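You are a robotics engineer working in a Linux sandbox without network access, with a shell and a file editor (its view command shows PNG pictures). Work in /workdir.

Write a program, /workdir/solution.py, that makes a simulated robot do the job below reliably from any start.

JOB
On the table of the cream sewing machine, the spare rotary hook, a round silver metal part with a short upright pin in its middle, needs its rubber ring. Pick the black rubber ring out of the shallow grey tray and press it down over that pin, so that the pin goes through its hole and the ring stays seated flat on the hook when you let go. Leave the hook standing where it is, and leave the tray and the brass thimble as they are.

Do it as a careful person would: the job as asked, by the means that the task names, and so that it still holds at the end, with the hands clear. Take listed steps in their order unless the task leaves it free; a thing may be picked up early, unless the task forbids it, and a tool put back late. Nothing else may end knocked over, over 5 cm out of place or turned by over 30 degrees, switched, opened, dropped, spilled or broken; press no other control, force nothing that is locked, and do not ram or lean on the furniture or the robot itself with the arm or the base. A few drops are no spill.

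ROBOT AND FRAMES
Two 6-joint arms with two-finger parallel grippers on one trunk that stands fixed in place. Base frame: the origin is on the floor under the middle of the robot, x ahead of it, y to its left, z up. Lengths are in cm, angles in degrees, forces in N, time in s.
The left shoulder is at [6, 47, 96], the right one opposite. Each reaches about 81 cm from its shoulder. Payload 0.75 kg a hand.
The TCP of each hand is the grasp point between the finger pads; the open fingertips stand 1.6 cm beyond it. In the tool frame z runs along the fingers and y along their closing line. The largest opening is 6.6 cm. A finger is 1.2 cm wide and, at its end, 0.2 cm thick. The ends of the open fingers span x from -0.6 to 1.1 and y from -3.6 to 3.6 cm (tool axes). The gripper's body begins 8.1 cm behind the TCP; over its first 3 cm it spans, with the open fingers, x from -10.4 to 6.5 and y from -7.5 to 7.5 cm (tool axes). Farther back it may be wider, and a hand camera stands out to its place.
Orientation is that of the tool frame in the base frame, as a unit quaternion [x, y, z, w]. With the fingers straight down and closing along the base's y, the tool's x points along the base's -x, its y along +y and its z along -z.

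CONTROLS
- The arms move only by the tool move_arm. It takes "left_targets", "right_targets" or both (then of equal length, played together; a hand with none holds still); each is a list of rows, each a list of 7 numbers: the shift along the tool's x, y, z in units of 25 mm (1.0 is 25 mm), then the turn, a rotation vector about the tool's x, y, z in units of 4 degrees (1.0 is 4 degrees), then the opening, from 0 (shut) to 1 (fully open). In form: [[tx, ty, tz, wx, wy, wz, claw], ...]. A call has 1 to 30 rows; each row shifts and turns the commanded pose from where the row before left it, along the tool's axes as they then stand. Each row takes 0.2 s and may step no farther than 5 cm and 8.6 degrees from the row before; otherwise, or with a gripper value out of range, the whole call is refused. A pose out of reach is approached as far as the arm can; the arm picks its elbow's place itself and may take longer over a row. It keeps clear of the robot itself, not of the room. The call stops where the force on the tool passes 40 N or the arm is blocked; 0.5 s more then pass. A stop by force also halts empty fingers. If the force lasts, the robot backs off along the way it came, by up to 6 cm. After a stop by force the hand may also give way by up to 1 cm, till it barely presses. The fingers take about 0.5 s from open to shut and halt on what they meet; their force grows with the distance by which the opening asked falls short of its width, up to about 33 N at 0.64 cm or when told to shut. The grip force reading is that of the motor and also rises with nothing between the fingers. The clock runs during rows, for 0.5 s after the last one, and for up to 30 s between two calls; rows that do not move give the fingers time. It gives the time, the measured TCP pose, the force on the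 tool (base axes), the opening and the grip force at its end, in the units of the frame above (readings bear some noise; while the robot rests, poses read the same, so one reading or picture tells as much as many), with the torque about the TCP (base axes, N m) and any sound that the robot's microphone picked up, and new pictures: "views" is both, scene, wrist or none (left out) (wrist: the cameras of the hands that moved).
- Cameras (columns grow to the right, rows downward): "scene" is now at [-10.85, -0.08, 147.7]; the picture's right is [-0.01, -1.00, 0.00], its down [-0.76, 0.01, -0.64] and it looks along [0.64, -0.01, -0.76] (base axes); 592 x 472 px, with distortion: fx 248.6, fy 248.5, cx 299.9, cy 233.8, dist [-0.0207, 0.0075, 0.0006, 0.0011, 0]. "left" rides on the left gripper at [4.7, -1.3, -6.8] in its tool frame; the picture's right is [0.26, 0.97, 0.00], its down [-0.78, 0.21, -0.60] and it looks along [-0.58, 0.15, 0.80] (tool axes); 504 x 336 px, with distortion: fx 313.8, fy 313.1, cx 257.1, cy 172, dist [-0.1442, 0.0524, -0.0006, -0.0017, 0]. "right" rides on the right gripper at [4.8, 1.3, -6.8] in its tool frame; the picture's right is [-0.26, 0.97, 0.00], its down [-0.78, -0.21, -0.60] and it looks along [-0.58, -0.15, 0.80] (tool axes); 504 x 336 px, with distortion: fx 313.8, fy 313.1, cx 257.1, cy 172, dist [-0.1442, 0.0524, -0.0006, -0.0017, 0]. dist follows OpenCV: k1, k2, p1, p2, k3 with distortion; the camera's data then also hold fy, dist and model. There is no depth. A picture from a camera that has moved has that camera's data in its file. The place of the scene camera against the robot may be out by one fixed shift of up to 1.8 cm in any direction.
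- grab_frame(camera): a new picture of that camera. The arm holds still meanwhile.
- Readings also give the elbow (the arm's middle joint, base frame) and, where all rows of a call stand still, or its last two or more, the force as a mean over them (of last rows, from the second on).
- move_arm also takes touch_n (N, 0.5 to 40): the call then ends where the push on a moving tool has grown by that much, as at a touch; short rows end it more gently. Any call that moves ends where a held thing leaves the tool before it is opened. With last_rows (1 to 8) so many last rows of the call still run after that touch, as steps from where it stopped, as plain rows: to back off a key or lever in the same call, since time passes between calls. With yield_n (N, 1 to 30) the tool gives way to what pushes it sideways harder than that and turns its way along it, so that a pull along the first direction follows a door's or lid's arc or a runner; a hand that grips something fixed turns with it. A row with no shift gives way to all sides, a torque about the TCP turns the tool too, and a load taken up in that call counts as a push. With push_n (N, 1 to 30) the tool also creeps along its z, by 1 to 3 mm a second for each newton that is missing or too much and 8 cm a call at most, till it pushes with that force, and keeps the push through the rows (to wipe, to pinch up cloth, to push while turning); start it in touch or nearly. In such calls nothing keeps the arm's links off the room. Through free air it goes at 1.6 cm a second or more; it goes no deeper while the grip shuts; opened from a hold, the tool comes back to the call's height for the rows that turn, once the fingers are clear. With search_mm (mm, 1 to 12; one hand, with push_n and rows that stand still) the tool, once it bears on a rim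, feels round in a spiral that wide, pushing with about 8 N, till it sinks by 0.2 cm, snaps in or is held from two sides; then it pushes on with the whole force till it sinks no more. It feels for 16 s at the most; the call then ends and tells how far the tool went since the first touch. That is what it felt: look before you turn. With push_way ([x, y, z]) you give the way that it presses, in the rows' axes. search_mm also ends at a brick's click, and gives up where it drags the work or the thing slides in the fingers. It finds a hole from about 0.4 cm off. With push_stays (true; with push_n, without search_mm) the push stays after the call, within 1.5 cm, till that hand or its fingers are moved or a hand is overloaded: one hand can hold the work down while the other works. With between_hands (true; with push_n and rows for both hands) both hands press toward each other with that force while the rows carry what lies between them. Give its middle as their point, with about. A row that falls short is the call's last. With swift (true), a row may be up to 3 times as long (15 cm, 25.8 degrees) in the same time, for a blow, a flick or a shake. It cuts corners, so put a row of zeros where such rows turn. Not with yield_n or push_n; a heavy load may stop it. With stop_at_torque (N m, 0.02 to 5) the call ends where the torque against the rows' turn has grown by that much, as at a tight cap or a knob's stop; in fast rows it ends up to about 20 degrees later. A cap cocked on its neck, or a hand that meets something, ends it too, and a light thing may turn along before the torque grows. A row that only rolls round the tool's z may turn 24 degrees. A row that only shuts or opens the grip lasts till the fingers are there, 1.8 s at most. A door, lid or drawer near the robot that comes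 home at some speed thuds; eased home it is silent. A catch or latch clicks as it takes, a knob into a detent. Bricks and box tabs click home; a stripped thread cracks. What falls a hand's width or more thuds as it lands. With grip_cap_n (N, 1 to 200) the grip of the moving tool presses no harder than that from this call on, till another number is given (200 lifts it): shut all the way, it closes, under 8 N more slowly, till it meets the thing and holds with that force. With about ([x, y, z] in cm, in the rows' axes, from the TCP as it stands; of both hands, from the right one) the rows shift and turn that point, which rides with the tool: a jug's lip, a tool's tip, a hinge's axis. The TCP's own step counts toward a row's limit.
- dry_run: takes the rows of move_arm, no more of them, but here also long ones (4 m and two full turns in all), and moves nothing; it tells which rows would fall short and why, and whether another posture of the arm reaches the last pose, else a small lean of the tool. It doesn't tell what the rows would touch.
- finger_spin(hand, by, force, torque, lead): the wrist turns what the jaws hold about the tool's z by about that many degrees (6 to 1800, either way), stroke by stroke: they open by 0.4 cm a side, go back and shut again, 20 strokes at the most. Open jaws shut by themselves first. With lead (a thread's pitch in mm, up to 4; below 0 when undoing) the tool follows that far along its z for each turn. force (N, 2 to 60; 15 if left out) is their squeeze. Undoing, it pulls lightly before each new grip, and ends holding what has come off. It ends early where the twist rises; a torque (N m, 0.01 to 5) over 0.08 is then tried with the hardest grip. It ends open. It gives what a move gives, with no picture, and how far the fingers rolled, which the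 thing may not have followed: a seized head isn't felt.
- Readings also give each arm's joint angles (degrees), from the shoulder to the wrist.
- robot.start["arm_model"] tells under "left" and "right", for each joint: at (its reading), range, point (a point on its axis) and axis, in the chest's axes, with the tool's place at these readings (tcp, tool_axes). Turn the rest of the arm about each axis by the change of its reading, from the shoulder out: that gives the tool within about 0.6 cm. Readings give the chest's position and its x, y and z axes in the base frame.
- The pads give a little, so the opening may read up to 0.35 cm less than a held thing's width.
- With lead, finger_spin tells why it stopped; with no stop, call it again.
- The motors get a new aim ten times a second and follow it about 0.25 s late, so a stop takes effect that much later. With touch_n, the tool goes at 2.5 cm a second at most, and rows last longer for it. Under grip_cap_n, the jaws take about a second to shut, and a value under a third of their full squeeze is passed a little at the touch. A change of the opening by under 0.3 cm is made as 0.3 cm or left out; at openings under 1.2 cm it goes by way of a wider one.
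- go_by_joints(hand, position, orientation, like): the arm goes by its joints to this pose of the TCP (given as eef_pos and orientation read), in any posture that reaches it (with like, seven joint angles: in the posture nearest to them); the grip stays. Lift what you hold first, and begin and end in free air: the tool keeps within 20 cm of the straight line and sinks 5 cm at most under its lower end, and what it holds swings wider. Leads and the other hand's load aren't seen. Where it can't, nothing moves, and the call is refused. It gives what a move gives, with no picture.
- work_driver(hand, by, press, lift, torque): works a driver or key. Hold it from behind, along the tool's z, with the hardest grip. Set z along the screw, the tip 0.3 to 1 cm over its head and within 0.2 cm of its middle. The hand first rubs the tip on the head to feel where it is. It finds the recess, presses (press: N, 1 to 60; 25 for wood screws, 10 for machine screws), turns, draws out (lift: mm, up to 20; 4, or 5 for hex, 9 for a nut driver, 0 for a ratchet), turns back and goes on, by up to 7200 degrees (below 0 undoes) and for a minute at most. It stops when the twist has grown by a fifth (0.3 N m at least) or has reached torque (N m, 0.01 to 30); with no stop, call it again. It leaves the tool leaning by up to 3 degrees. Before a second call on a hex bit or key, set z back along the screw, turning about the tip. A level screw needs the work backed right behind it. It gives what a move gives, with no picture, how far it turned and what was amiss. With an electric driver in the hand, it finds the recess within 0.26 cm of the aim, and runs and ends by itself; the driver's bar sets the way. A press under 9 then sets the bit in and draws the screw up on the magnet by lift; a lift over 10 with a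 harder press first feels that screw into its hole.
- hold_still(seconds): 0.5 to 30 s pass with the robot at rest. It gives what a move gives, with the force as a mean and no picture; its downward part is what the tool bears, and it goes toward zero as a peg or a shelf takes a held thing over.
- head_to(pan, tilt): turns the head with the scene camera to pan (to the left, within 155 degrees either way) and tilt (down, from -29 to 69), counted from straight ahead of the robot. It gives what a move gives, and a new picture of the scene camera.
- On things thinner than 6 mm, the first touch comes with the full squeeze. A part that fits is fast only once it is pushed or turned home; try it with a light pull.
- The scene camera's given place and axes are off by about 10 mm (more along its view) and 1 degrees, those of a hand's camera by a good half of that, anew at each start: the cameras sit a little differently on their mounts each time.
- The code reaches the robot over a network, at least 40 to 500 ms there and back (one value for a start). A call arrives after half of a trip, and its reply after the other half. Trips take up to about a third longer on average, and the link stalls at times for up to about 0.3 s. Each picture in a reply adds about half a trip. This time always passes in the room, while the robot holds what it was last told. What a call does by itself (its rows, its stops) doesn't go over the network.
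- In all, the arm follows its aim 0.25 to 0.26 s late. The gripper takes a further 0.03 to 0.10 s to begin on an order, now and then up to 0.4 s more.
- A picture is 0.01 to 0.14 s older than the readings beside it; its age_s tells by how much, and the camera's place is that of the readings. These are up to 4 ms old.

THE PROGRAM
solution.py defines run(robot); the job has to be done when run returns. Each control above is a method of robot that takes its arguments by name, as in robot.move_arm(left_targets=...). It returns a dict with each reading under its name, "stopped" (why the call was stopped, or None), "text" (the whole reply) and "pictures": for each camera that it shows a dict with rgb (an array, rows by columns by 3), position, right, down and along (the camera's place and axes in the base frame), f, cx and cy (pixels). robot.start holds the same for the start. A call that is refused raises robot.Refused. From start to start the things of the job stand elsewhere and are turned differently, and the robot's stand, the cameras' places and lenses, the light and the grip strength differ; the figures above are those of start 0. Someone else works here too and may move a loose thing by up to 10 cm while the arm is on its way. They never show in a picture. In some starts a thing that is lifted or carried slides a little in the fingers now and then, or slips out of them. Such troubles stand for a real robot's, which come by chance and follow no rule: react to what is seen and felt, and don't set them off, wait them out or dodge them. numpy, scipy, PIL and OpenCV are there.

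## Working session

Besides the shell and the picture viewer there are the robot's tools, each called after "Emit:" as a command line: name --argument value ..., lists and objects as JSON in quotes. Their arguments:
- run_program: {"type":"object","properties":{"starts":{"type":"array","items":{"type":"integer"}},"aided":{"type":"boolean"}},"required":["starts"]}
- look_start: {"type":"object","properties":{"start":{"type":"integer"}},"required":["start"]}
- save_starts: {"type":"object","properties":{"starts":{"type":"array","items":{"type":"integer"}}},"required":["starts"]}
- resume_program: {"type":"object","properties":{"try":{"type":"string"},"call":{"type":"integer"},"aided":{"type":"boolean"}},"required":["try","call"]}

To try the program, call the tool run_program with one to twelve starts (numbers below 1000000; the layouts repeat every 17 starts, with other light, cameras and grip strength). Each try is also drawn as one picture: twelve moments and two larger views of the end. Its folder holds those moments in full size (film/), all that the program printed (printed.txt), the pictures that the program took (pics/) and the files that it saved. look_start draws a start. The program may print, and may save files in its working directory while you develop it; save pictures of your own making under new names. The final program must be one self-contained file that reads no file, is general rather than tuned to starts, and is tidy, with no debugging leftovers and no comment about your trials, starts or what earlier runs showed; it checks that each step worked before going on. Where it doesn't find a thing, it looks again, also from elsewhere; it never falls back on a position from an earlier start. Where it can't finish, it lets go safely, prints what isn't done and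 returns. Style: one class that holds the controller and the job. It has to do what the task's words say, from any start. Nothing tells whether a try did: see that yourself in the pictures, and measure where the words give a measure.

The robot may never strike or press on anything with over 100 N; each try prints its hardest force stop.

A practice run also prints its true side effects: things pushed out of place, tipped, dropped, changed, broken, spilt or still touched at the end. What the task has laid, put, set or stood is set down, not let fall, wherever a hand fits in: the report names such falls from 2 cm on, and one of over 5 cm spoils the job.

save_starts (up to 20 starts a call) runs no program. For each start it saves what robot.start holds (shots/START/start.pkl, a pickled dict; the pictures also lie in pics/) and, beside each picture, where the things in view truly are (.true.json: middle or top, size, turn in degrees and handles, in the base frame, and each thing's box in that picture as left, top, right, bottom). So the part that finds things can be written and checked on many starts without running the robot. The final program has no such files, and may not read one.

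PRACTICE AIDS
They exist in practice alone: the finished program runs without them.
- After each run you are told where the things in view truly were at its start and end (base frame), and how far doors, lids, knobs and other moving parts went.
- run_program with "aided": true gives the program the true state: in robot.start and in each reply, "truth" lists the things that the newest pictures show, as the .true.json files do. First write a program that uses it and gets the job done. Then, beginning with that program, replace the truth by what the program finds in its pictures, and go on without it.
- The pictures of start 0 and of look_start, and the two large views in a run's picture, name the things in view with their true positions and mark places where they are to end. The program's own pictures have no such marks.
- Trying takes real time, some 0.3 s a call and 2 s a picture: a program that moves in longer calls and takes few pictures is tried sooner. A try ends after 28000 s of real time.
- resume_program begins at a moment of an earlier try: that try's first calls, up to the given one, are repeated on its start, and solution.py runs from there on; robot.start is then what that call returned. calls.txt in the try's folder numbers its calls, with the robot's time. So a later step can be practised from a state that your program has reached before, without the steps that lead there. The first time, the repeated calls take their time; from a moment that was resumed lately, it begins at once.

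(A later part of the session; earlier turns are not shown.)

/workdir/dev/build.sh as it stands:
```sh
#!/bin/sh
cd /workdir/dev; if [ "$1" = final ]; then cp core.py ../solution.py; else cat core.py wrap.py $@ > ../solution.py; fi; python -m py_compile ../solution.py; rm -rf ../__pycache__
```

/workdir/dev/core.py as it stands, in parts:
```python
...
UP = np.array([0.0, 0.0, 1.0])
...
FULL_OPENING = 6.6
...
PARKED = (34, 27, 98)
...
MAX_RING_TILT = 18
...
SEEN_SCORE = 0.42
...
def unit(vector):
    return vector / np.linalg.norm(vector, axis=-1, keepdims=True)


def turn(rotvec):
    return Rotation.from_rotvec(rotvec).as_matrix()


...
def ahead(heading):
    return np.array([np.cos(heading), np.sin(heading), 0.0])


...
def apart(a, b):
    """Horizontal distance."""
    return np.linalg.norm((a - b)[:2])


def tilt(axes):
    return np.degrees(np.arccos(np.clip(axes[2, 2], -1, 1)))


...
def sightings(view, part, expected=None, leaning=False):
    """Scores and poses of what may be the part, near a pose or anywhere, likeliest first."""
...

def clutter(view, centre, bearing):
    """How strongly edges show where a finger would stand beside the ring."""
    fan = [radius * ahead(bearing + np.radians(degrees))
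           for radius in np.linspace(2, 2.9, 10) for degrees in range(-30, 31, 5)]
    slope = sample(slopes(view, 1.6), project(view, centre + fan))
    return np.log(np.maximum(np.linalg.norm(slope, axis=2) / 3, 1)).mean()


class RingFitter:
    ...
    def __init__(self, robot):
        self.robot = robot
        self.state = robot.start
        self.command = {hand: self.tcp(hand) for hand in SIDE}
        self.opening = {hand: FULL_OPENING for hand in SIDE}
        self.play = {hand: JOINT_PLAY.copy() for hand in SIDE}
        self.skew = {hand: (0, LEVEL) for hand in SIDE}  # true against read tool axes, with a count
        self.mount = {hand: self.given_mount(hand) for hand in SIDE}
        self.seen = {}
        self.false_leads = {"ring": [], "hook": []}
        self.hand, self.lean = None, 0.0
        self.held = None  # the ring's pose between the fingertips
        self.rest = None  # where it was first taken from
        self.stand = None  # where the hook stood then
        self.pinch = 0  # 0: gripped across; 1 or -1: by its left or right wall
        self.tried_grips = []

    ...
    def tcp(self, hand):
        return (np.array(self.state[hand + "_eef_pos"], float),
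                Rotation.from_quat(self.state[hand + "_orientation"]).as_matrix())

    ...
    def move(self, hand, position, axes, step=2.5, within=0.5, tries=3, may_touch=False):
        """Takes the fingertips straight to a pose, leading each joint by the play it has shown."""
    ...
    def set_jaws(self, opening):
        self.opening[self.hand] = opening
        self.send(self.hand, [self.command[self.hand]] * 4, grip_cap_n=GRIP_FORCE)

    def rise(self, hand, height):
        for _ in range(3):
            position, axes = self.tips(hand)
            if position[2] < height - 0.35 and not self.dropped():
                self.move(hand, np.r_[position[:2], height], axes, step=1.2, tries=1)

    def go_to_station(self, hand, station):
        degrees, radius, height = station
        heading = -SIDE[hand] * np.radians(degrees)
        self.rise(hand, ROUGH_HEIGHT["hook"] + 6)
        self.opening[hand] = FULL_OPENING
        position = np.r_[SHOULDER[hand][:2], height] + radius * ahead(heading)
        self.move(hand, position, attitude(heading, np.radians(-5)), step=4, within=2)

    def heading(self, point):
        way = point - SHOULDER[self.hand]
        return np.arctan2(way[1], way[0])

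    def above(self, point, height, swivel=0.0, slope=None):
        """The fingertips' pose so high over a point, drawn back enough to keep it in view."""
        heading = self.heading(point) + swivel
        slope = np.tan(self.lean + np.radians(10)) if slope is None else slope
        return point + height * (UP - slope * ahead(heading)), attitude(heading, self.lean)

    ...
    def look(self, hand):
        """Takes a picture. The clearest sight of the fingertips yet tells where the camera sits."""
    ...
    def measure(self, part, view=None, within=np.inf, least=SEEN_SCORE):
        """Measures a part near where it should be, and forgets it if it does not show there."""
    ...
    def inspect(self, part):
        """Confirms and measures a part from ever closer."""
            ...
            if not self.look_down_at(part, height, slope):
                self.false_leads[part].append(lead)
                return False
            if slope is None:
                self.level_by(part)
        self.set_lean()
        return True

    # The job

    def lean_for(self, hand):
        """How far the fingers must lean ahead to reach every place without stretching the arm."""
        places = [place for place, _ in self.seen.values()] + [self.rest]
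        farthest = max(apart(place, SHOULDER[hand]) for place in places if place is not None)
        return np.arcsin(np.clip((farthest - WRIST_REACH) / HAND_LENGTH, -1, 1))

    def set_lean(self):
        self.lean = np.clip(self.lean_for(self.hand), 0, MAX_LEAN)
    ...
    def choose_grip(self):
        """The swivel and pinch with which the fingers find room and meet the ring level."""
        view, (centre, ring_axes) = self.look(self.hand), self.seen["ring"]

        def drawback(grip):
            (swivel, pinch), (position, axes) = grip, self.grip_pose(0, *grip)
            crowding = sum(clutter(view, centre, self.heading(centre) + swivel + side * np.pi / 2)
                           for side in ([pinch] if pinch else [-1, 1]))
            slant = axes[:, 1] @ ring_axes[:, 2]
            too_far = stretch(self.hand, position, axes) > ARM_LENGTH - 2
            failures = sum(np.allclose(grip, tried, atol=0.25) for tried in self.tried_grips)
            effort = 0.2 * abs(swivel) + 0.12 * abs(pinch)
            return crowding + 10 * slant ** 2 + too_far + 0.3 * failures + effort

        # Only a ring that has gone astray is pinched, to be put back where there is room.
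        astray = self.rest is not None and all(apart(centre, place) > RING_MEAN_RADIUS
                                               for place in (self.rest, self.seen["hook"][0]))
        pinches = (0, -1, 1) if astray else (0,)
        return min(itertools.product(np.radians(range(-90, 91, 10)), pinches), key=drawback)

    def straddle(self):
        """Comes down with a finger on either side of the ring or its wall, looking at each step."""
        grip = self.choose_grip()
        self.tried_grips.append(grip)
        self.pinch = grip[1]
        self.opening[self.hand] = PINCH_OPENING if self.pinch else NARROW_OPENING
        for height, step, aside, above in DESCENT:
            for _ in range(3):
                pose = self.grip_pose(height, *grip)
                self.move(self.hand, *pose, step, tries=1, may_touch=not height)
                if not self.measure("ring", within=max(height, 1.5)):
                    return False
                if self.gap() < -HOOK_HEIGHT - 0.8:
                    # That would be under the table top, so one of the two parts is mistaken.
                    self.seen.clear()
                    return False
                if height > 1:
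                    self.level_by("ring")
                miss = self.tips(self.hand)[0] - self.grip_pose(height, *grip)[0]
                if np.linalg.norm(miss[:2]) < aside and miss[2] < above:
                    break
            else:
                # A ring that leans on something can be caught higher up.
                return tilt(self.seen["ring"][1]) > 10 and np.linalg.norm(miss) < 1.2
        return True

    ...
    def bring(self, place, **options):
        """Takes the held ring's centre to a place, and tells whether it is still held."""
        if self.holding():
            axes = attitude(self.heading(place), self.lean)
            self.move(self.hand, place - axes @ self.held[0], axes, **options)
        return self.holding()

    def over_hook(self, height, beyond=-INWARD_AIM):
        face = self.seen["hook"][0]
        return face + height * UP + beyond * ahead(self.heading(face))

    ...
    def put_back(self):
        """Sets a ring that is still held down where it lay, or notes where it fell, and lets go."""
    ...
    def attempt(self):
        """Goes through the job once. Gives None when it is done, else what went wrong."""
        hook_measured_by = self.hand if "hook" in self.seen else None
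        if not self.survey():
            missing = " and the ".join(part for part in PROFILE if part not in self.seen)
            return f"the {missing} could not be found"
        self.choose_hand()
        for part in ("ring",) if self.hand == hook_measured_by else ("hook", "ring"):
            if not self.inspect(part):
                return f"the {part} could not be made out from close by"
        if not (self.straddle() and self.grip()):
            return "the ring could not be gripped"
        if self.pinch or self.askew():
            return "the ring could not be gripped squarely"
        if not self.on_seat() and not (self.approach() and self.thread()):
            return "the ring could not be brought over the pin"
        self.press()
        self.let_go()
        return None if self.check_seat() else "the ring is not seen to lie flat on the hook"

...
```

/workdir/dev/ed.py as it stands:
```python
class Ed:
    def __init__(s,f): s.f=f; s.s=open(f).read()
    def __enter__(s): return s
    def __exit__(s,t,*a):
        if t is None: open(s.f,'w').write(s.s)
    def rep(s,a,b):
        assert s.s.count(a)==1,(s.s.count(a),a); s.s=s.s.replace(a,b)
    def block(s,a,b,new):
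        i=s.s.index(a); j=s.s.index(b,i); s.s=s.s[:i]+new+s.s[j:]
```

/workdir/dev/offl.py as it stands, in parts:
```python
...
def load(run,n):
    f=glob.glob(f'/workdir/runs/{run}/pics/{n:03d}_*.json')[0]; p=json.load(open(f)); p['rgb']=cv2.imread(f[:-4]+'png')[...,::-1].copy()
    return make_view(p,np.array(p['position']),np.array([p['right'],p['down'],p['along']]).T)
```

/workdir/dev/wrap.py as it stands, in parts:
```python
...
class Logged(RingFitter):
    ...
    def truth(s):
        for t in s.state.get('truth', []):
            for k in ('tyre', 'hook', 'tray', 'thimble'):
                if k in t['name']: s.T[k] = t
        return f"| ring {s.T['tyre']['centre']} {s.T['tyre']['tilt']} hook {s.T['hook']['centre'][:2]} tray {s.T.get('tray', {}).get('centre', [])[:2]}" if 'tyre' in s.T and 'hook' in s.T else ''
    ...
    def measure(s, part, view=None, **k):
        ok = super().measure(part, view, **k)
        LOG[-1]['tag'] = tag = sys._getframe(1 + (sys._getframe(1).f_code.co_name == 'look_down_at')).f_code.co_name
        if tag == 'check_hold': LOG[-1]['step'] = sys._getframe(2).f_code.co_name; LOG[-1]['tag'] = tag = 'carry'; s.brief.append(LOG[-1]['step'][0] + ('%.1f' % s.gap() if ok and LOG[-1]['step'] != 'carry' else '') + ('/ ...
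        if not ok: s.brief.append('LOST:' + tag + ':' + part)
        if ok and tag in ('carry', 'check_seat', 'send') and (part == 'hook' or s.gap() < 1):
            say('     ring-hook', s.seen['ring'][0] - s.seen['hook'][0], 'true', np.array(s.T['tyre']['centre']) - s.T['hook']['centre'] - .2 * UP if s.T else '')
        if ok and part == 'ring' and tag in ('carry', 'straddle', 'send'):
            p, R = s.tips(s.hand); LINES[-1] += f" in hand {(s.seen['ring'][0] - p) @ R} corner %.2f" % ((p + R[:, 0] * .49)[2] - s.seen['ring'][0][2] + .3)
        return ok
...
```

View /workdir/dev/m_041_start405.png

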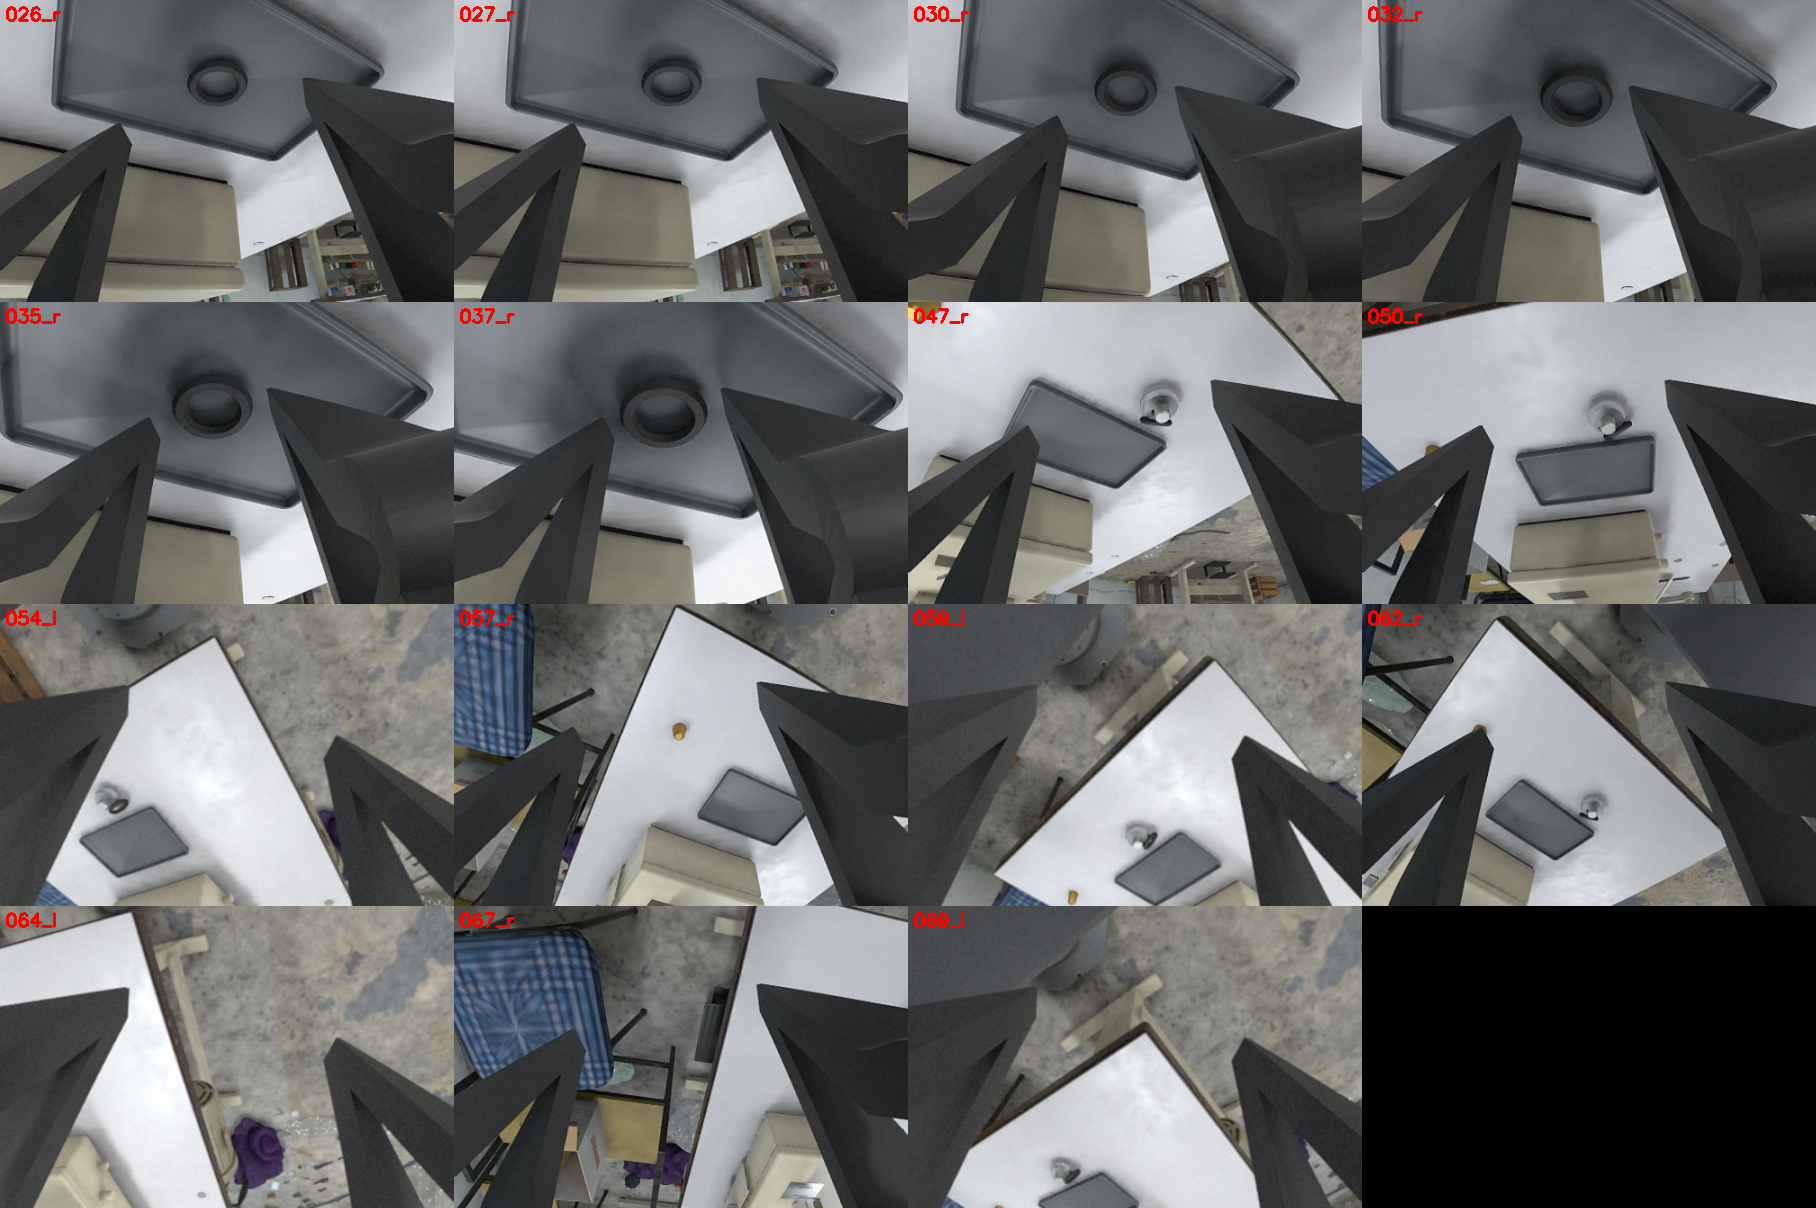

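View /workdir/dev/m_041_start409.png

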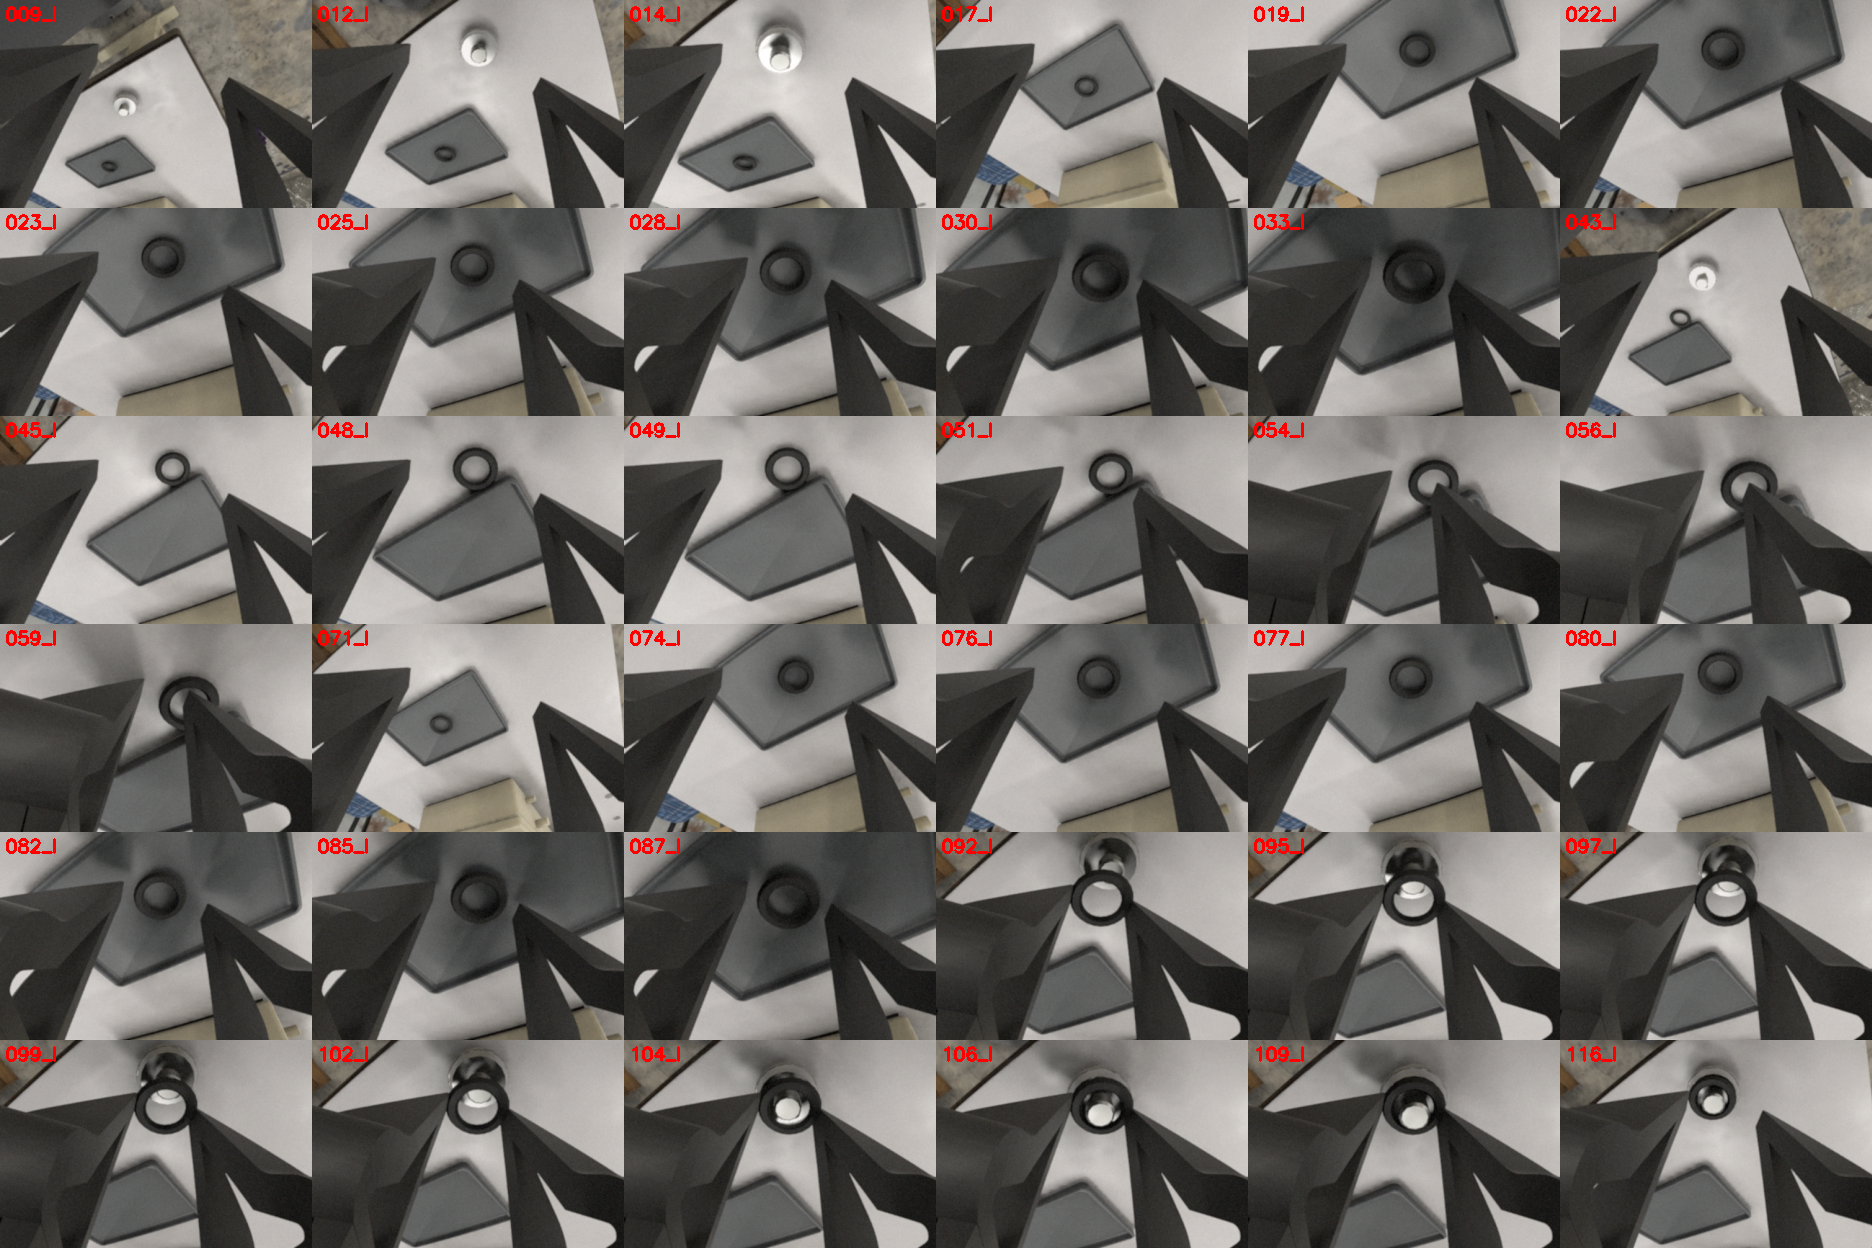

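```bash
cd /workdir/dev && cat inject_cycle.py && python3 - <<'EOF'
import pickle
LOG,m=pickle.load(open('/workdir/runs/040_start302/log.pkl','rb'))
print(LOG[-1]['T']['tyre']); print(LOG[-1]['T']['hook']); print(LOG[-1]['T']['tray'])
import glob
s=pickle.load(open(sorted(glob.glob('/workdir/shots/*/start.pkl'))[0],'rb'))
print(s['arm_model']['left']['range'])
EOF
```

```text
BIASES = [None, None, None, None, (0.5, 0), (-0.5, 0), (0, 0.5), (0.65, 0)]
def run(robot):
    j = Logged(robot); j.truth(); plain_course, plain_swing = j.course, j.swing; bias = [None]
    def course(gap):
        p = plain_course(gap)
        return p if bias[0] is None else p + turn(UP * j.heading(p)) @ [*bias[0], 0]
    def swing(drop):
        plain_swing(drop + (0.15 if bias[0] else 0)); bias[0] = None
    j.course, j.swing = course, swing
    try:
        for b in BIASES:
            bias[0] = b; say('CYCLE', b)
            for _ in range(5):
                trouble = j.attempt(); j.put_back()
                if trouble is None: break
            print(b or '-', len(LOG), j.T['tyre']['centre'][2], j.T['hook']['centre'][:2], *j.brief); j.brief.clear()
            if trouble or b is BIASES[-1] and b: break
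            if not any(j.inspect('ring') and j.straddle() and j.grip() for _ in range(3) if 'ring' in j.seen): print('no reset', j.brief); break
            j.put_back(); j.brief.clear()
        j.go_to_station(j.hand, PARKED)
    finally:
        pickle.dump((LOG, j.moves), open('log.pkl', 'wb')); open('trace.txt', 'w').write('\n'.join(LINES) + '\n')
{'name': 'new winder tyre', 'centre': [37.3, -8.2, 74.3], 'size': [3.5, 3.5, 0.8], 'yaw': -168.0, 'tilt': 61, 'foot_top_z': [72.2, 76.5]}
{'name': 'new rotary hook', 'centre': [35.9, -7.5, 74.4], 'size': [3.4, 3.4, 2.8], 'yaw': -25.0, 'tilt': 0, 'foot_top_z': [73.0, 75.8]}
{'name': 'label tray', 'centre': [54.0, 2.2, 73.5], 'size': [10.0, 15.0, 1.0], 'yaw': 0.0, 'tilt': 0, 'foot_top_z': [73.0, 74.0]}
[[-175.0, 175.0], [-104.0, 70.0], [0.0, 0.0], [2.0, 178.0], [-175.0, 175.0], [-105.0, 126.0], [-175.0, 175.0]]
```

```bash
cd /workdir/dev && cp core.py core_v026.py && python3 - <<'EOF'
from ed import Ed
with Ed('core.py') as e:
    e.rep('''def clutter(view, centre, bearing):''','''def propped_ring(views):
    return 0, None


def clutter(view, centre, bearing):''')
    e.rep('''        self.pinch = 0  # 0: gripped''','''        self.propped = None  # its pose from the hook's face while it leans on the hook
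        self.pinch = 0  # 0: gripped''')
    e.rep('''    # The job
''','''    def look_round_hook(self):
        """Looks from several sides for a ring that has fallen against the hook."""
        self.rise(self.hand, self.seen["hook"][0][2] + 5)
        self.opening[self.hand], views = FULL_OPENING, []
        for swivel in np.radians((0, -45, 45)):
            face = self.seen["hook"][0]
            if self.move(self.hand, *self.above(face, 5, swivel), within=1):
                view = self.look(self.hand)
                for score, pose in sightings(view, "hook", self.seen["hook"])[:1]:
                    if score > SEEN_SCORE and np.linalg.norm(pose[0] - face) < 1.5:
                        views.append(dict(view, position=view["position"] - pose[0]))
        if len(views) > 1:
            score, (offset, axes) = propped_ring(views)
            if score > SEEN_SCORE and tilt(axes) > MAX_RING_TILT:
                self.propped, self.seen["ring"] = (offset, axes), (face + offset, axes)

    def follow_ring(self, within):
        """Measures the ring again, or the hook if the ring leans on that."""
        if self.propped is None:
            return self.measure("ring", within=within)
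        if not self.measure("hook", within=within):
            return False
        self.seen["ring"] = self.seen["hook"][0] + self.propped[0], self.propped[1]
        return True

    # The job
''')
    e.rep('''if not self.measure("ring", within=max(height, 1.5)):''','''if not self.follow_ring(within=max(height, 1.5)):''')
    e.rep('''        pinches = (0, -1, 1) if astray else (0,)''','''        pinches = (0, -1, 1) if astray and self.propped is None else (0,)''')
    e.rep('''        hook_measured_by = self.hand if "hook" in self.seen else None
''','''        hook_measured_by = self.hand if "hook" in self.seen else None
        self.propped = None
        if hook_measured_by and self.rest is not None:
            if apart(self.seen.get("ring", self.seen["hook"])[0], self.seen["hook"][0]) < 5:
                self.look_round_hook()
''')
    e.rep('''            if not self.inspect(part):
                return f"the''','''            if not (self.propped or self.inspect(part)):
                return f"the''')
with Ed('wrap.py') as e:
    e.rep("(sys._getframe(1).f_code.co_name == 'look_down_at')","(sys._getframe(1).f_code.co_name in ('look_down_at', 'follow_ring'))")
EOF
cat > inject_drop.py <<'EOF'
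USE_TRUTH = True; DROPS = 7; CASES = []
def run(robot):
    global propped_ring
    j = Logged(robot); j.truth(); plain_approach, plain_propped = j.approach, propped_ring
    rng = np.random.default_rng(int(abs(j.tcp('left')[0].sum()) * 100) + 1); left = [DROPS]
    def rel():
        d = np.array(j.T['tyre']['centre']) - j.T['hook']['centre'] - .2 * UP
        return d, 'r%.1f b%d z%.1f T%d' % (np.hypot(*d[:2]), (np.degrees(np.arctan2(d[1], d[0]) - j.heading(np.array(j.T['hook']['centre']))) + 180) % 360 - 180, d[2], j.T['tyre']['tilt'])
    def propped_ring(views):
        d, text = rel()
        CASES.append(dict(views=[{k: x for k, x in v.items() if k not in ('slopes', 'grey')} for v in views], d=d, tilt=j.T['tyre']['tilt'], text=text))
        if USE_TRUTH:
            j.brief.append(f'<{text} v{len(views)}>')
            return float(np.hypot(*d[:2]) < 3.2), (d, turn(unit(np.cross(UP, d + 1e-6)) * np.radians(j.T['tyre']['tilt'])))
        s, (o, a) = plain_propped(views); j.brief.append(f'<{text} v{len(views)} s{s:.2f} e{np.linalg.norm(o - d):.1f} T{tilt(a):.0f}>')
        return s, (o, a)
    def approach():
        if not plain_approach(): return False
        if not left[0]: return True
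        left[0] -= 1; print(j.T['hook']['centre'][:2], *[b for b in j.brief if 'brought' not in b and b[0] != 'c']); j.brief.clear()
        r, b = rng.uniform(0.7, 2.4), rng.uniform(-1, 1) * rng.choice([1.2, 3.14]); p = j.over_hook(rng.uniform(2, 2.6))
        j.bring(p + r * ahead(j.heading(p) + b), step=0.5, tries=1); j.brief.append('drop%.1f' % r)
        j.set_jaws(5); return False
    j.approach = approach
    try:
        bad = 0
        while bad < 6:
            n = left[0]; trouble = j.attempt(); j.put_back(); bad = bad + 1 if n == left[0] else 0
            if trouble is None: break
        print(j.T['hook']['centre'][:2], *j.brief)
        if j.hand: j.go_to_station(j.hand, PARKED)
    finally:
        for c in CASES:
            for v in c['views']: v['free'] = v['free'] > 0
        pickle.dump(CASES, open('cases.pkl', 'wb')); pickle.dump((LOG, j.moves), open('log.pkl', 'wb')); open('trace.txt', 'w').write('\n'.join(LINES) + '\n')
EOF
./build.sh inject_drop.py; df -h /workdir | tail -1
```

```text
/dev/vda        252G  6.2G   75G   8% /
```

Emit:
run_program --starts '[405,302,409,406]' --aided true

```text
start 405: the program ran to its end; ended at 933 s after 440 calls; force stops 0; side effects: none; picture: runs/042_start405/film.png
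truly, at the start (base frame, cm): new winder tyre middle [49.0, -3.5, 73.7], turned -90.0 degrees; new rotary hook middle [39.9, -0.7, 74.4], turned 24.0 degrees; new thimble middle [42.0, -19.5, 74.0], turned -90.0 degrees; label tray middle [49.0, -3.5, 73.5], turned 0.0 degrees; coverstitch machine needle bar middle [67.0, -10.0, 88.6], slid to 0.0 (shut 0.0, open 2.4); coverstitch machine foot lifter middle [64.9, -1.3, 92.2], turned to 70.0 degrees (shut 0.0, open 70.0); coverstitch machine presser foot middle [67.0, -8.5, 86.3], slid to 1.2 (shut 0.0, open 1.2); coverstitch machine feed dog middle [67.0, -9.9, 81.6], slid to 0.0 (shut -0.6, open 0.6); coverstitch machine first tension knob middle [76.0, -14.1, 100.5], turned to 90.0 degrees (shut 0.0, open 180.0)
truly, at the end (base frame, cm): new winder tyre middle [39.9, -0.9, 74.9], turned 28.0 degrees; new rotary hook middle [39.8, -1.0, 74.4], turned 26.0 degrees; new thimble middle [42.0, -19.5, 74.0], turned -90.0 degrees; label tray middle [50.5, -2.2, 73.5], turned -2.0 degrees
truly, parts that move: coverstitch machine needle bar slides from 0 (shut) to 24 (open) mm: 0 at the start, 0 to 0 on the way, 0 at the end; coverstitch machine foot lifter turns from 0 (shut) to 70 (open) degrees: 70 at the start, 70 to 70 on the way, 70 at the end; coverstitch machine presser foot slides from 0 (shut) to 12 (open) mm: 12 at the start, 12 to 12 on the way, 12 at the end; coverstitch machine feed dog slides from -6 (shut) to 6 (open) mm: 0 at the start, 0 to 0 on the way, 0 at the end; coverstitch machine first tension knob turns from 0 (shut) to 180 (open) degrees: 90 at the start, 90 to 90 on the way, 90 at the end; coverstitch machine looper cover turns from 0 (shut) to 85 (open) degrees: 0 at the start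, 0 to 0 on the way, 0 at the end
[39.9, -0.7]
[39.9, -0.8] drop2.2 LOST:inspect:ring LOST:inspect:ring [ring not made out from close by] <r2.1 b36 z-0.4 T48 v3> G30,0 [ring not gripped squarely]
[39.8, -1.0] drop1.5 LOST:inspect:ring LOST:inspect:ring [ring not made out from close by] <r1.6 b70 z-0.3 T62 v3> G70,0 [ring not gripped squarely]
[39.8, -1.0] drop1.0 LOST:inspect:ring LOST:inspect:ring [ring not made out from close by] <r1.4 b-17 z2.7 T1 v3> G-30,1 [ring not gripped] <r1.4 b-17 z2.7 T1 v3> G-40,0
[39.7, -1.0] drop1.9 LOST:inspect:ring LOST:inspect:ring [ring not made out from close by] <r1.7 b-3 z-0.3 T126 v3> [ring not gripped squarely]
[39.7, -1.1] drop1.5 LOST:inspect:ring LOST:inspect:ring [ring not made out from close by] <r1.5 b28 z-0.3 T119 v3> G30,0 [ring not gripped squarely]
[39.6, -1.1] drop2.2 LOST:inspect:ring LOST:inspect:ring [ring not made out from close by] <r1.9 b-143 z-0.4 T130 v3> G40,0 [ring not gripped squarely]
[39.8, -1.0] drop0.9 [ring not brought over pin] LOST:inspect:ring LOST:inspect:ring [ring not made out from close by] <r0.8 b-3 z1.0 T142 v3> [ring not gripped squarely] c/T179 c/T179 c/T179 c/T179 e1.1/T179 e0.5/T179 s0.1/T179 [None]

start 302: the program ran to its end; ended at 310 s after 135 calls; force stops 4, the hardest at 40 N; side effects: none; picture: runs/042_start302/film.png
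truly, at the start (base frame, cm): new winder tyre middle [54.0, 2.2, 73.7], turned -90.0 degrees; new rotary hook middle [36.0, -7.4, 74.4], turned -24.0 degrees; new thimble middle [47.0, -13.8, 74.0], turned -90.0 degrees; label tray middle [54.0, 2.2, 73.5], turned 0.0 degrees; coverstitch machine foot lifter middle [69.9, -6.3, 92.2], turned to 70.0 degrees (shut 0.0, open 70.0); coverstitch machine needle bar middle [72.0, -15.0, 88.6], slid to 0.0 (shut 0.0, open 2.4); coverstitch machine presser foot middle [72.0, -13.5, 86.3], slid to 1.2 (shut 0.0, open 1.2)
truly, at the end (base frame, cm): new winder tyre middle [38.2, -6.2, 74.2], turned -32.0 degrees; new rotary hook middle [36.3, -7.0, 74.4], turned -22.0 degrees; new thimble middle [47.0, -13.8, 74.0], turned -90.0 degrees
truly, parts that move: coverstitch machine foot lifter turns from 0 (shut) to 70 (open) degrees: 70 at the start, 70 to 70 on the way, 70 at the end; coverstitch machine needle bar slides from 0 (shut) to 24 (open) mm: 0 at the start, 0 to 0 on the way, 0 at the end; coverstitch machine presser foot slides from 0 (shut) to 12 (open) mm: 12 at the start, 12 to 12 on the way, 12 at the end; coverstitch machine first tension knob turns from 0 (shut) to 180 (open) degrees: 90 at the start, 90 to 90 on the way, 90 at the end; coverstitch machine looper cover turns from 0 (shut) to 85 (open) degrees: 0 at the start, 0 to 0 on the way, 0 at the end; coverstitch machine feed dog slides from -6 (shut) to 6 (open) mm: 0 at the start, 0 to 0 on the way, 0 at the end
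[36.0, -7.4]
[36.3, -7.0] drop0.8 [ring not brought over pin] LOST:inspect:ring LOST:inspect:ring [ring not made out from close by] <r1.8 b-58 z-0.3 T50 v2> G-60,0 [ring not gripped] STOP:look_round_hook.move:the force on the tool passed i LOST:inspect:ring LOST:inspect:ring [ring not made out from close by] <r1.8 b-58 z-0.3 T50 v2> G-50,0 STOP:straddle.move:the force on the tool passed i [ring not gripped squarely] STOP:put_back.rise:the force on the tool passed i STOP:put_back.bring:the force on the tool passed i STOP:put_back.bring:the held thing left the tool;  STOP:approach.bring:the held thing left the tool;  [ring not brought over pin] G70,1 LOST:straddle:ring [ring not gripped]

start 409: the program ran to its end; ended at 957 s after 456 calls; force stops 0; side effects: none; picture: runs/042_start409/film.png
truly, at the start (base frame, cm): new winder tyre middle [39.0, 5.0, 73.7], turned -90.0 degrees; new rotary hook middle [28.5, 17.0, 74.4], turned 95.0 degrees; new thimble middle [32.0, -11.0, 74.0], turned -90.0 degrees; label tray middle [39.0, 5.0, 73.5], turned 0.0 degrees; coverstitch machine foot lifter middle [59.9, 3.7, 92.2], turned to 70.0 degrees (shut 0.0, open 70.0); coverstitch machine needle bar middle [62.0, -5.0, 88.6], slid to 0.0 (shut 0.0, open 2.4); coverstitch machine presser foot middle [62.0, -3.5, 86.3], slid to 1.2 (shut 0.0, open 1.2); coverstitch machine feed dog middle [62.0, -4.9, 81.6], slid to 0.0 (shut -0.6, open 0.6); coverstitch machine first tension knob middle [71.0, -9.1, 100.5], turned to 90.0 degrees (shut 0.0, open 180.0); coverstitch machine second tension knob middle [76.0, -9.1, 100.2], turned to 90.0 degrees (shut 0.0, open 180.0)
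truly, at the end (base frame, cm): 
truly, parts that move: coverstitch machine foot lifter turns from 0 (shut) to 70 (open) degrees: 70 at the start, 70 to 70 on the way, 70 at the end; coverstitch machine needle bar slides from 0 (shut) to 24 (open) mm: 0 at the start, 0 to 0 on the way, 0 at the end; coverstitch machine presser foot slides from 0 (shut) to 12 (open) mm: 12 at the start, 12 to 12 on the way, 12 at the end; coverstitch machine feed dog slides from -6 (shut) to 6 (open) mm: 0 at the start, 0 to 0 on the way, 0 at the end; coverstitch machine first tension knob turns from 0 (shut) to 180 (open) degrees: 90 at the start, 90 to 90 on the way, 90 at the end; coverstitch machine second tension knob turns from 0 (shut) to 180 (open) degrees: 90 at the start, 90 to 90 on the way, 90 at the end; coverstitch machine looper cover turns from 0 (shut) to 85 (open) degrees: 0 at the start, 0 to 0 on the way, 0 at the end
[28.5, 17.0]
[28.5, 17.0] drop2.4 LOST:inspect:ring LOST:inspect:ring [ring not made out from close by] <r1.9 b-132 z-0.4 T49 v3> G50,0 [ring not gripped squarely]
[28.5, 17.0] drop1.5 LOST:inspect:ring LOST:inspect:ring [ring not made out from close by] <r4.1 b-41 z-1.3 T180 v3>
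[28.4, 16.7] drop1.0 LOST:inspect:ring LOST:inspect:ring [ring not made out from close by] <r1.6 b87 z-0.3 T119 v3> G90,0 [ring not gripped squarely]
[28.4, 16.8] drop2.3 LOST:inspect:ring LOST:inspect:ring [ring not made out from close by] <r2.1 b30 z-0.4 T130 v3> G30,0 [ring not gripped squarely]
[28.4, 16.8] drop0.9 LOST:inspect:ring LOST:inspect:ring [ring not made out from close by] <r4.0 b98 z-1.3 T0 v3> G0,1 [ring not gripped squarely]
[28.2, 16.9] drop1.8 LOST:inspect:ring LOST:inspect:ring [ring not made out from close by] <r1.6 b42 z-0.3 T57 v3> G40,0 [ring not gripped squarely] STOP:approach.bring:the held thing left the tool;  <r6.1 b1 z-1.3 T180 v3>
[28.3, 16.9] drop1.0 [ring not brought over pin] LOST:inspect:ring LOST:inspect:ring [ring not made out from close by] <r1.8 b-178 z-0.3 T127 v3> [ring not gripped squarely] c/T179 c/T180 e1.1/T179 e0.7/T179 s0.2/T180 [None]

start 406: the program ran to its end; ended at 1072 s after 485 calls; force stops 0; side effects: none; picture: runs/042_start406/film.png
truly, at the start (base frame, cm): new winder tyre middle [44.0, 13.8, 73.7], turned -90.0 degrees; new rotary hook middle [30.4, 4.1, 74.4], turned 80.0 degrees; label tray middle [44.0, 13.8, 73.5], turned 0.0 degrees; new thimble middle [37.0, -2.2, 74.0], turned -90.0 degrees; coverstitch machine foot lifter middle [59.9, -1.3, 92.2], turned to 70.0 degrees (shut 0.0, open 70.0); coverstitch machine presser foot middle [62.0, -8.5, 86.3], slid to 1.2 (shut 0.0, open 1.2)
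truly, at the end (base frame, cm): new winder tyre middle [30.6, 4.7, 74.9], turned 10.0 degrees; new rotary hook middle [30.6, 4.8, 74.4], turned 86.0 degrees; label tray middle [45.1, 13.0, 73.5], turned 0.0 degrees; new thimble middle [37.0, -2.2, 74.0], turned -90.0 degrees; coverstitch machine presser foot middle [62.0, -8.5, 86.3], slid to 1.2 (shut 0.0, open 1.2); coverstitch machine feed dog middle [62.0, -9.9, 81.6], slid to 0.0 (shut -0.6, open 0.6); coverstitch machine foot lifter middle [59.9, -1.3, 92.2], turned to 70.0 degrees (shut 0.0, open 70.0)
truly, parts that move: coverstitch machine foot lifter turns from 0 (shut) to 70 (open) degrees: 70 at the start, 70 to 70 on the way, 70 at the end; coverstitch machine presser foot slides from 0 (shut) to 12 (open) mm: 12 at the start, 12 to 12 on the way, 12 at the end; coverstitch machine needle bar slides from 0 (shut) to 24 (open) mm: 0 at the start, 0 to 0 on the way, 0 at the end; coverstitch machine feed dog slides from -6 (shut) to 6 (open) mm: 0 at the start, 0 to 0 on the way, 0 at the end; coverstitch machine looper cover turns from 0 (shut) to 85 (open) degrees: 0 at the start, 0 to 0 on the way, 0 at the end
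[30.4, 4.1]
[30.5, 4.3] drop1.0 LOST:inspect:ring LOST:inspect:ring LOST:inspect:ring [ring not made out from close by] <r1.6 b-74 z-0.2 T63 v2> G-70,0 [ring not gripped squarely]
[30.5, 4.3] drop2.1 LOST:inspect:ring LOST:inspect:ring [ring not made out from close by] <r1.9 b-41 z-0.4 T49 v3> G-40,0 [ring not gripped squarely]
[30.5, 4.3] drop1.8 LOST:inspect:ring LOST:inspect:ring [ring not made out from close by] <r1.9 b23 z-0.3 T54 v3> G30,0 [ring not gripped squarely]
[30.5, 4.3] drop1.3 LOST:inspect:ring LOST:inspect:ring [ring not made out from close by] <r4.4 b-56 z-1.3 T180 v3> G-10,0
[30.5, 4.3] drop1.1 LOST:inspect:ring LOST:inspect:ring [ring not made out from close by] <r4.1 b70 z-1.3 T0 v3> G0,1 [ring not gripped squarely]
[30.7, 4.5] drop1.0 LOST:inspect:ring LOST:inspect:ring [ring not made out from close by] <r1.6 b-40 z-0.3 T58 v3> G-40,0 [ring not gripped squarely]
[30.6, 4.8] drop2.1 [ring not brought over pin] LOST:inspect:ring LOST:inspect:ring [ring not made out from close by] <r3.1 b-7 z-1.3 T0 v3> c c c e1.2 e0.8 e0.7/T11 c/T13 e1.2/T12 e0.6/T18 c/T19 [ring not brought over pin] c c e0.8 e0.8 e0.3 s0.1 [None]
```

```bash
cd /workdir && grep -n "" runs/042_start302/trace.txt | grep -v "^[0-9]*:     [rh]" | sed 's/| ring.*//; s/the force on the tool passed.*/FORCE/' | cut -c1-170 | sed -n '42,90p'; ls runs/042_start302/film
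```

```text
72:152.8 l look_round_hook [32.89 -5.75 80.64] err [-0.05 -0.01 -0.01] lag [ 0.3  0.1 -0.3 -0.3  0.2  0.6] F 22 2 w 6.56  
74:157.5 l inspect.look_down_at [29.8   2.51 87.1 ] err [-0.08  0.24 -0.25] lag [-0.  -2.1  0.6  0.1  0.1  0.2] F 20 -5 w 6.56  
77:163.6 l inspect.look_down_at [35.73 -5.28 77.38] err [0.03 0.04 0.01] lag [ 0.1  0.1 -0.1 -0.5 -0.2  1. ] F 24 4 w 6.56  
80:170.2 l inspect.look_down_at [33.37 -8.5  77.47] err [ 0.06 -0.12  0.1 ] lag [ 0.3  0.1 -0.1 -0.1  0.   0.3] F 19 4 w 6.56  
83:ATTEMPT the ring could not be made out from close by left 25.924011309038608
84:175.4 l look_round_hook.rise [33.15 -8.54 80.68] err [-0.22 -0.03  0.03] lag [ 0.2 -2.6 -0.4 -0.4  0.2  0.6] F 10 -10 w 6.56  
85:179.2 l look_round_hook [34.45 -3.56 80.56] err [-0.19 -0.01 -0.08] lag [ 0.1 -2.5  0.9 -0.6 -0.5  0.7] F 21 -9 w 6.56  
87:184.2 l look_round_hook [37.49 -3.69 80.8 ] err [ 0.09 -0.48  0.16] lag [-0.2 -0.4  0.8  0.1 -0.5 -0.1] F 5 4 w 6.56  
89:191.6 l look_round_hook [32.79 -5.58 80.62] err [-0.15  0.17 -0.02] lag [ 0.4 -0.   0.  -0.5 -0.1  0.9] F 23 2 w 6.56  
91:     grip -50.0 0
92:199.8 l straddle [36.65 -5.84 79.2 ] err [ 0.13  0.03 -0.09] lag [-0.1 -0.4  0.8  0.1 -0.5 -0.6] F 34 2 w 4.24  
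94:202.8 l straddle [35.71 -7.11 77.14] err [-0.25  0.05 -0.06] lag [ 0.2 -0.4  0.7  0.4 -0.8 -0.1] F 32 5 w 4.24  
96:206.2 l straddle [35.66 -7.92 75.7 ] err [ 0.07 -0.09 -0.02] lag [ 0.2 -0.7  1.1  0.3 -0.9 -0.3] F 34 5 w 4.24  
98:209.8 l straddle [35.74 -8.28 74.93] err [0.31 0.05 0.16] lag [ 0.4 -0.8  1.5 -0.2 -0.9  0.3] F 37 4 w 4.24  
100:212.7 l straddle [35.79 -8.72 75.48] err [ 0.36 -0.48  0.69] lag [ 0.3 -3.6  2.9  0.2 -1.5 -0.2] F 36 -7 w 4.24  
102:215.6 l straddle [35.9  -8.64 75.34] err [ 0.47 -0.33  0.61] lag [-0. -0.  0.  0. -0.  0.] F 2 0 w 4.24 stopped in row 7 (left hand): FORCE
104:218.6 l grip.set_jaws [35.98 -8.64 75.29]  lag [ 0.   0.  -0.2  0.   0.3  0.4] F 28 0 w 2.82  
105:ATTEMPT the ring could not be gripped squarely left 25.924011309038608
106:219.9 l put_back.rise [36.18 -8.72 76.81] err [ 0.2  -0.07 -0.27] lag [-0. -0.  0.  0. -0.  0.] F 36 4 w 2.82 stopped in row 3 (left hand): FORCE
107:221.2 l put_back.bring [37.23 -8.08 77.07] err [-17.75 -11.89  -0.51] lag [-0. -0.  0.  0. -0.  0.] F 34 4 w 2.82 stopped in row 3 (left hand): FORCE
108:224.6 l put_back.bring [45.3  -2.86 77.4 ] err [-9.68 -6.67 -0.19] lag [-0. -0.  0.  0. -0.  0.] F 3 0 w 0.0 stopped in row 8 (left hand): the held thing left the too
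109:226.3 l put_back.let_go.set_jaws [45.3  -2.86 77.4 ]  lag [-0. -0.  0.  0. -0.  0.] F 3 -0 w 3.7  
110:228.7 l put_back.let_go.rise [45.51 -2.94 80.81] err [ 0.2  -0.07  0.91] lag [ 0.  -1.6 -0.3 -0.6  0.5  0.7] F 27 -8 w 3.7  
111:231.8 l inspect.look_down_at [37.92  6.76 85.55] err [ 0.05  0.2  -0.12] lag [ 0.2 -1.2  0.3 -0.2 -0.3  0.6] F 20 -4 w 6.6  
113:235.0 l inspect.look_down_at [39.82  1.73 81.73] err [-0.03 -0.2   1.44] lag [ 0.2  1.2 -1.1 -0.3  1.   0.4] F 20 2 w 6.6  
114:236.7 l inspect.look_down_at [39.95  1.93 80.36] err [ 0.1  -0.    0.07] lag [-0.   1.1 -0.6 -0.2  0.4  0.4] F 21 3 w 6.6  
116:239.6 l inspect.look_down_at [41.04 -0.02 77.22] err [0.02 0.   0.01] lag [ 0.2  1.1 -0.7 -0.4 -0.1  0.5] F 21 5 w 6.6  
118:     grip 0.0 0
119:242.7 l straddle [41.12 -0.32 77.07] err [-0.   -0.03 -0.06] lag [ 0.2  0.9 -0.2 -0.  -0.2  0.1] F 22 4 w 4.2  
121:245.6 l straddle [41.81 -1.24 75.28] err [-0.1   0.22  0.09] lag [ 0.2  1.4 -1.   0.2  0.2  0.1] F 23 5 w 4.2  
123:249.0 l straddle [42.46 -2.43 73.94] err [ 0.05 -0.24 -0.06] lag [-0.   1.  -0.3  0.7  0.2 -0.7] F 25 6 w 4.2  
125:252.1 l straddle [42.5  -2.84 73.17] err [-0.19 -0.09 -0.04] lag [-0.1  1.  -0.4 -0.   0.2  0.1] F 25 6 w 4.2  
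127:255.1 l grip.set_jaws [42.56 -2.79 73.19]  lag [-0.1  0.9 -0.1  0.5 -0.3 -0.1] F 18 6 w 2.96  
128:257.7 l approach.approach.rise [42.7  -2.93 77.82] err [ 0.14 -0.14  0.46] lag [-0.1 -1.7 -0.2  0.1  0.2 -0.1] F 13 -9 w 2.96  
129:259.6 l approach.approach.carry.bring [38.81 -5.39 77.61] err [2.22 1.58 0.01] lag [-0. -0.  0.  0.  0.  0.] F 10 -1 w 1.0 stopped in row 6 (left hand): the held thin
130:ATTEMPT the ring could not be brought over the pin left 25.924011309038608
131:261.4 l put_back.let_go.set_jaws [38.86 -5.44 77.61]  lag [ 0.  -0.   0.  -0.2  0.2  0.3] F 15 -1 w 3.7  
132:263.6 l put_back.let_go.rise [38.75 -5.34 80.09] err [-0.1   0.1  -0.02] lag [ 0.1 -1.4 -0.6 -0.2  0.3  0.3] F 10 -10 w 3.7  
133:265.6 l look_round_hook [34.78 -3.17 79.88] err [ 0.15  0.15 -0.18] lag [ 0.4 -1.3  0.   0.   0.2  0. ] F 25 -7 w 6.6  
135:270.3 l look_round_hook [37.41 -3.09 80.33] err [ 0.02 -0.11  0.27] lag [-0.   1.1 -0.4 -0.1  0.2 -0.4] F 29 2 w 6.6  
137:277.6 l look_round_hook [33.02 -5.43 80.14] err [0.09 0.08 0.08] lag [ 0.4  1.3 -0.8  0.5  0.5 -0.3] F 20 2 w 6.6  
139:282.3 l inspect.look_down_at [32.46  4.8  85.62] err [ 0.02  0.03 -0.05] lag [-0.1 -0.9  0.1  0.4  0.5 -0.3] F 19 -6 w 6.6  
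142:287.4 l inspect.look_down_at [36.88 -0.06 80.68] err [0.01 0.12 0.07] lag [ 0.1  1.5 -1.  -0.6  0.4  0.7] F 21 2 w 6.6  
145:292.1 l inspect.look_down_at [37.54 -2.09 77.99] err [ 0.03  0.   -0.07] lag [ 0.3  1.3 -0.8 -0.4  0.1  0.3] F 21 4 w 6.6  
148:     grip 70.0 1
149:300.6 l straddle [36.15 -4.01 77.93] err [-0.02 -0.01 -0.06] lag [ 0.4  1.  -0.2  0.2 -0.2  0. ] F 29 3 w 2.12  
152:ATTEMPT the ring could not be gripped left 25.924011309038608
153:305.4 l go_to_station.rise [36.04 -3.94 80.58] err [-0.11  0.08 -0.02] lag [ 0.3 -1.5 -0.5  0.2  0.3 -0.1] F 10 -8 w 2.12  
154:310.2 l go_to_station [28.46 31.81 97.84] err [ 0.08 -0.09 -0.16] lag [ 0.7 -0.  -0.6 -0.8  0.8  0.7] F 10 -2 w 6.6  
00_0s.png
01_25s.png
02_44s.png
03_65s.png
04_83s.png
05_107s.png
06_128s.png
07_158s.png
08_192s.png
09_229s.png
10_270s.png
11_310s.png
```

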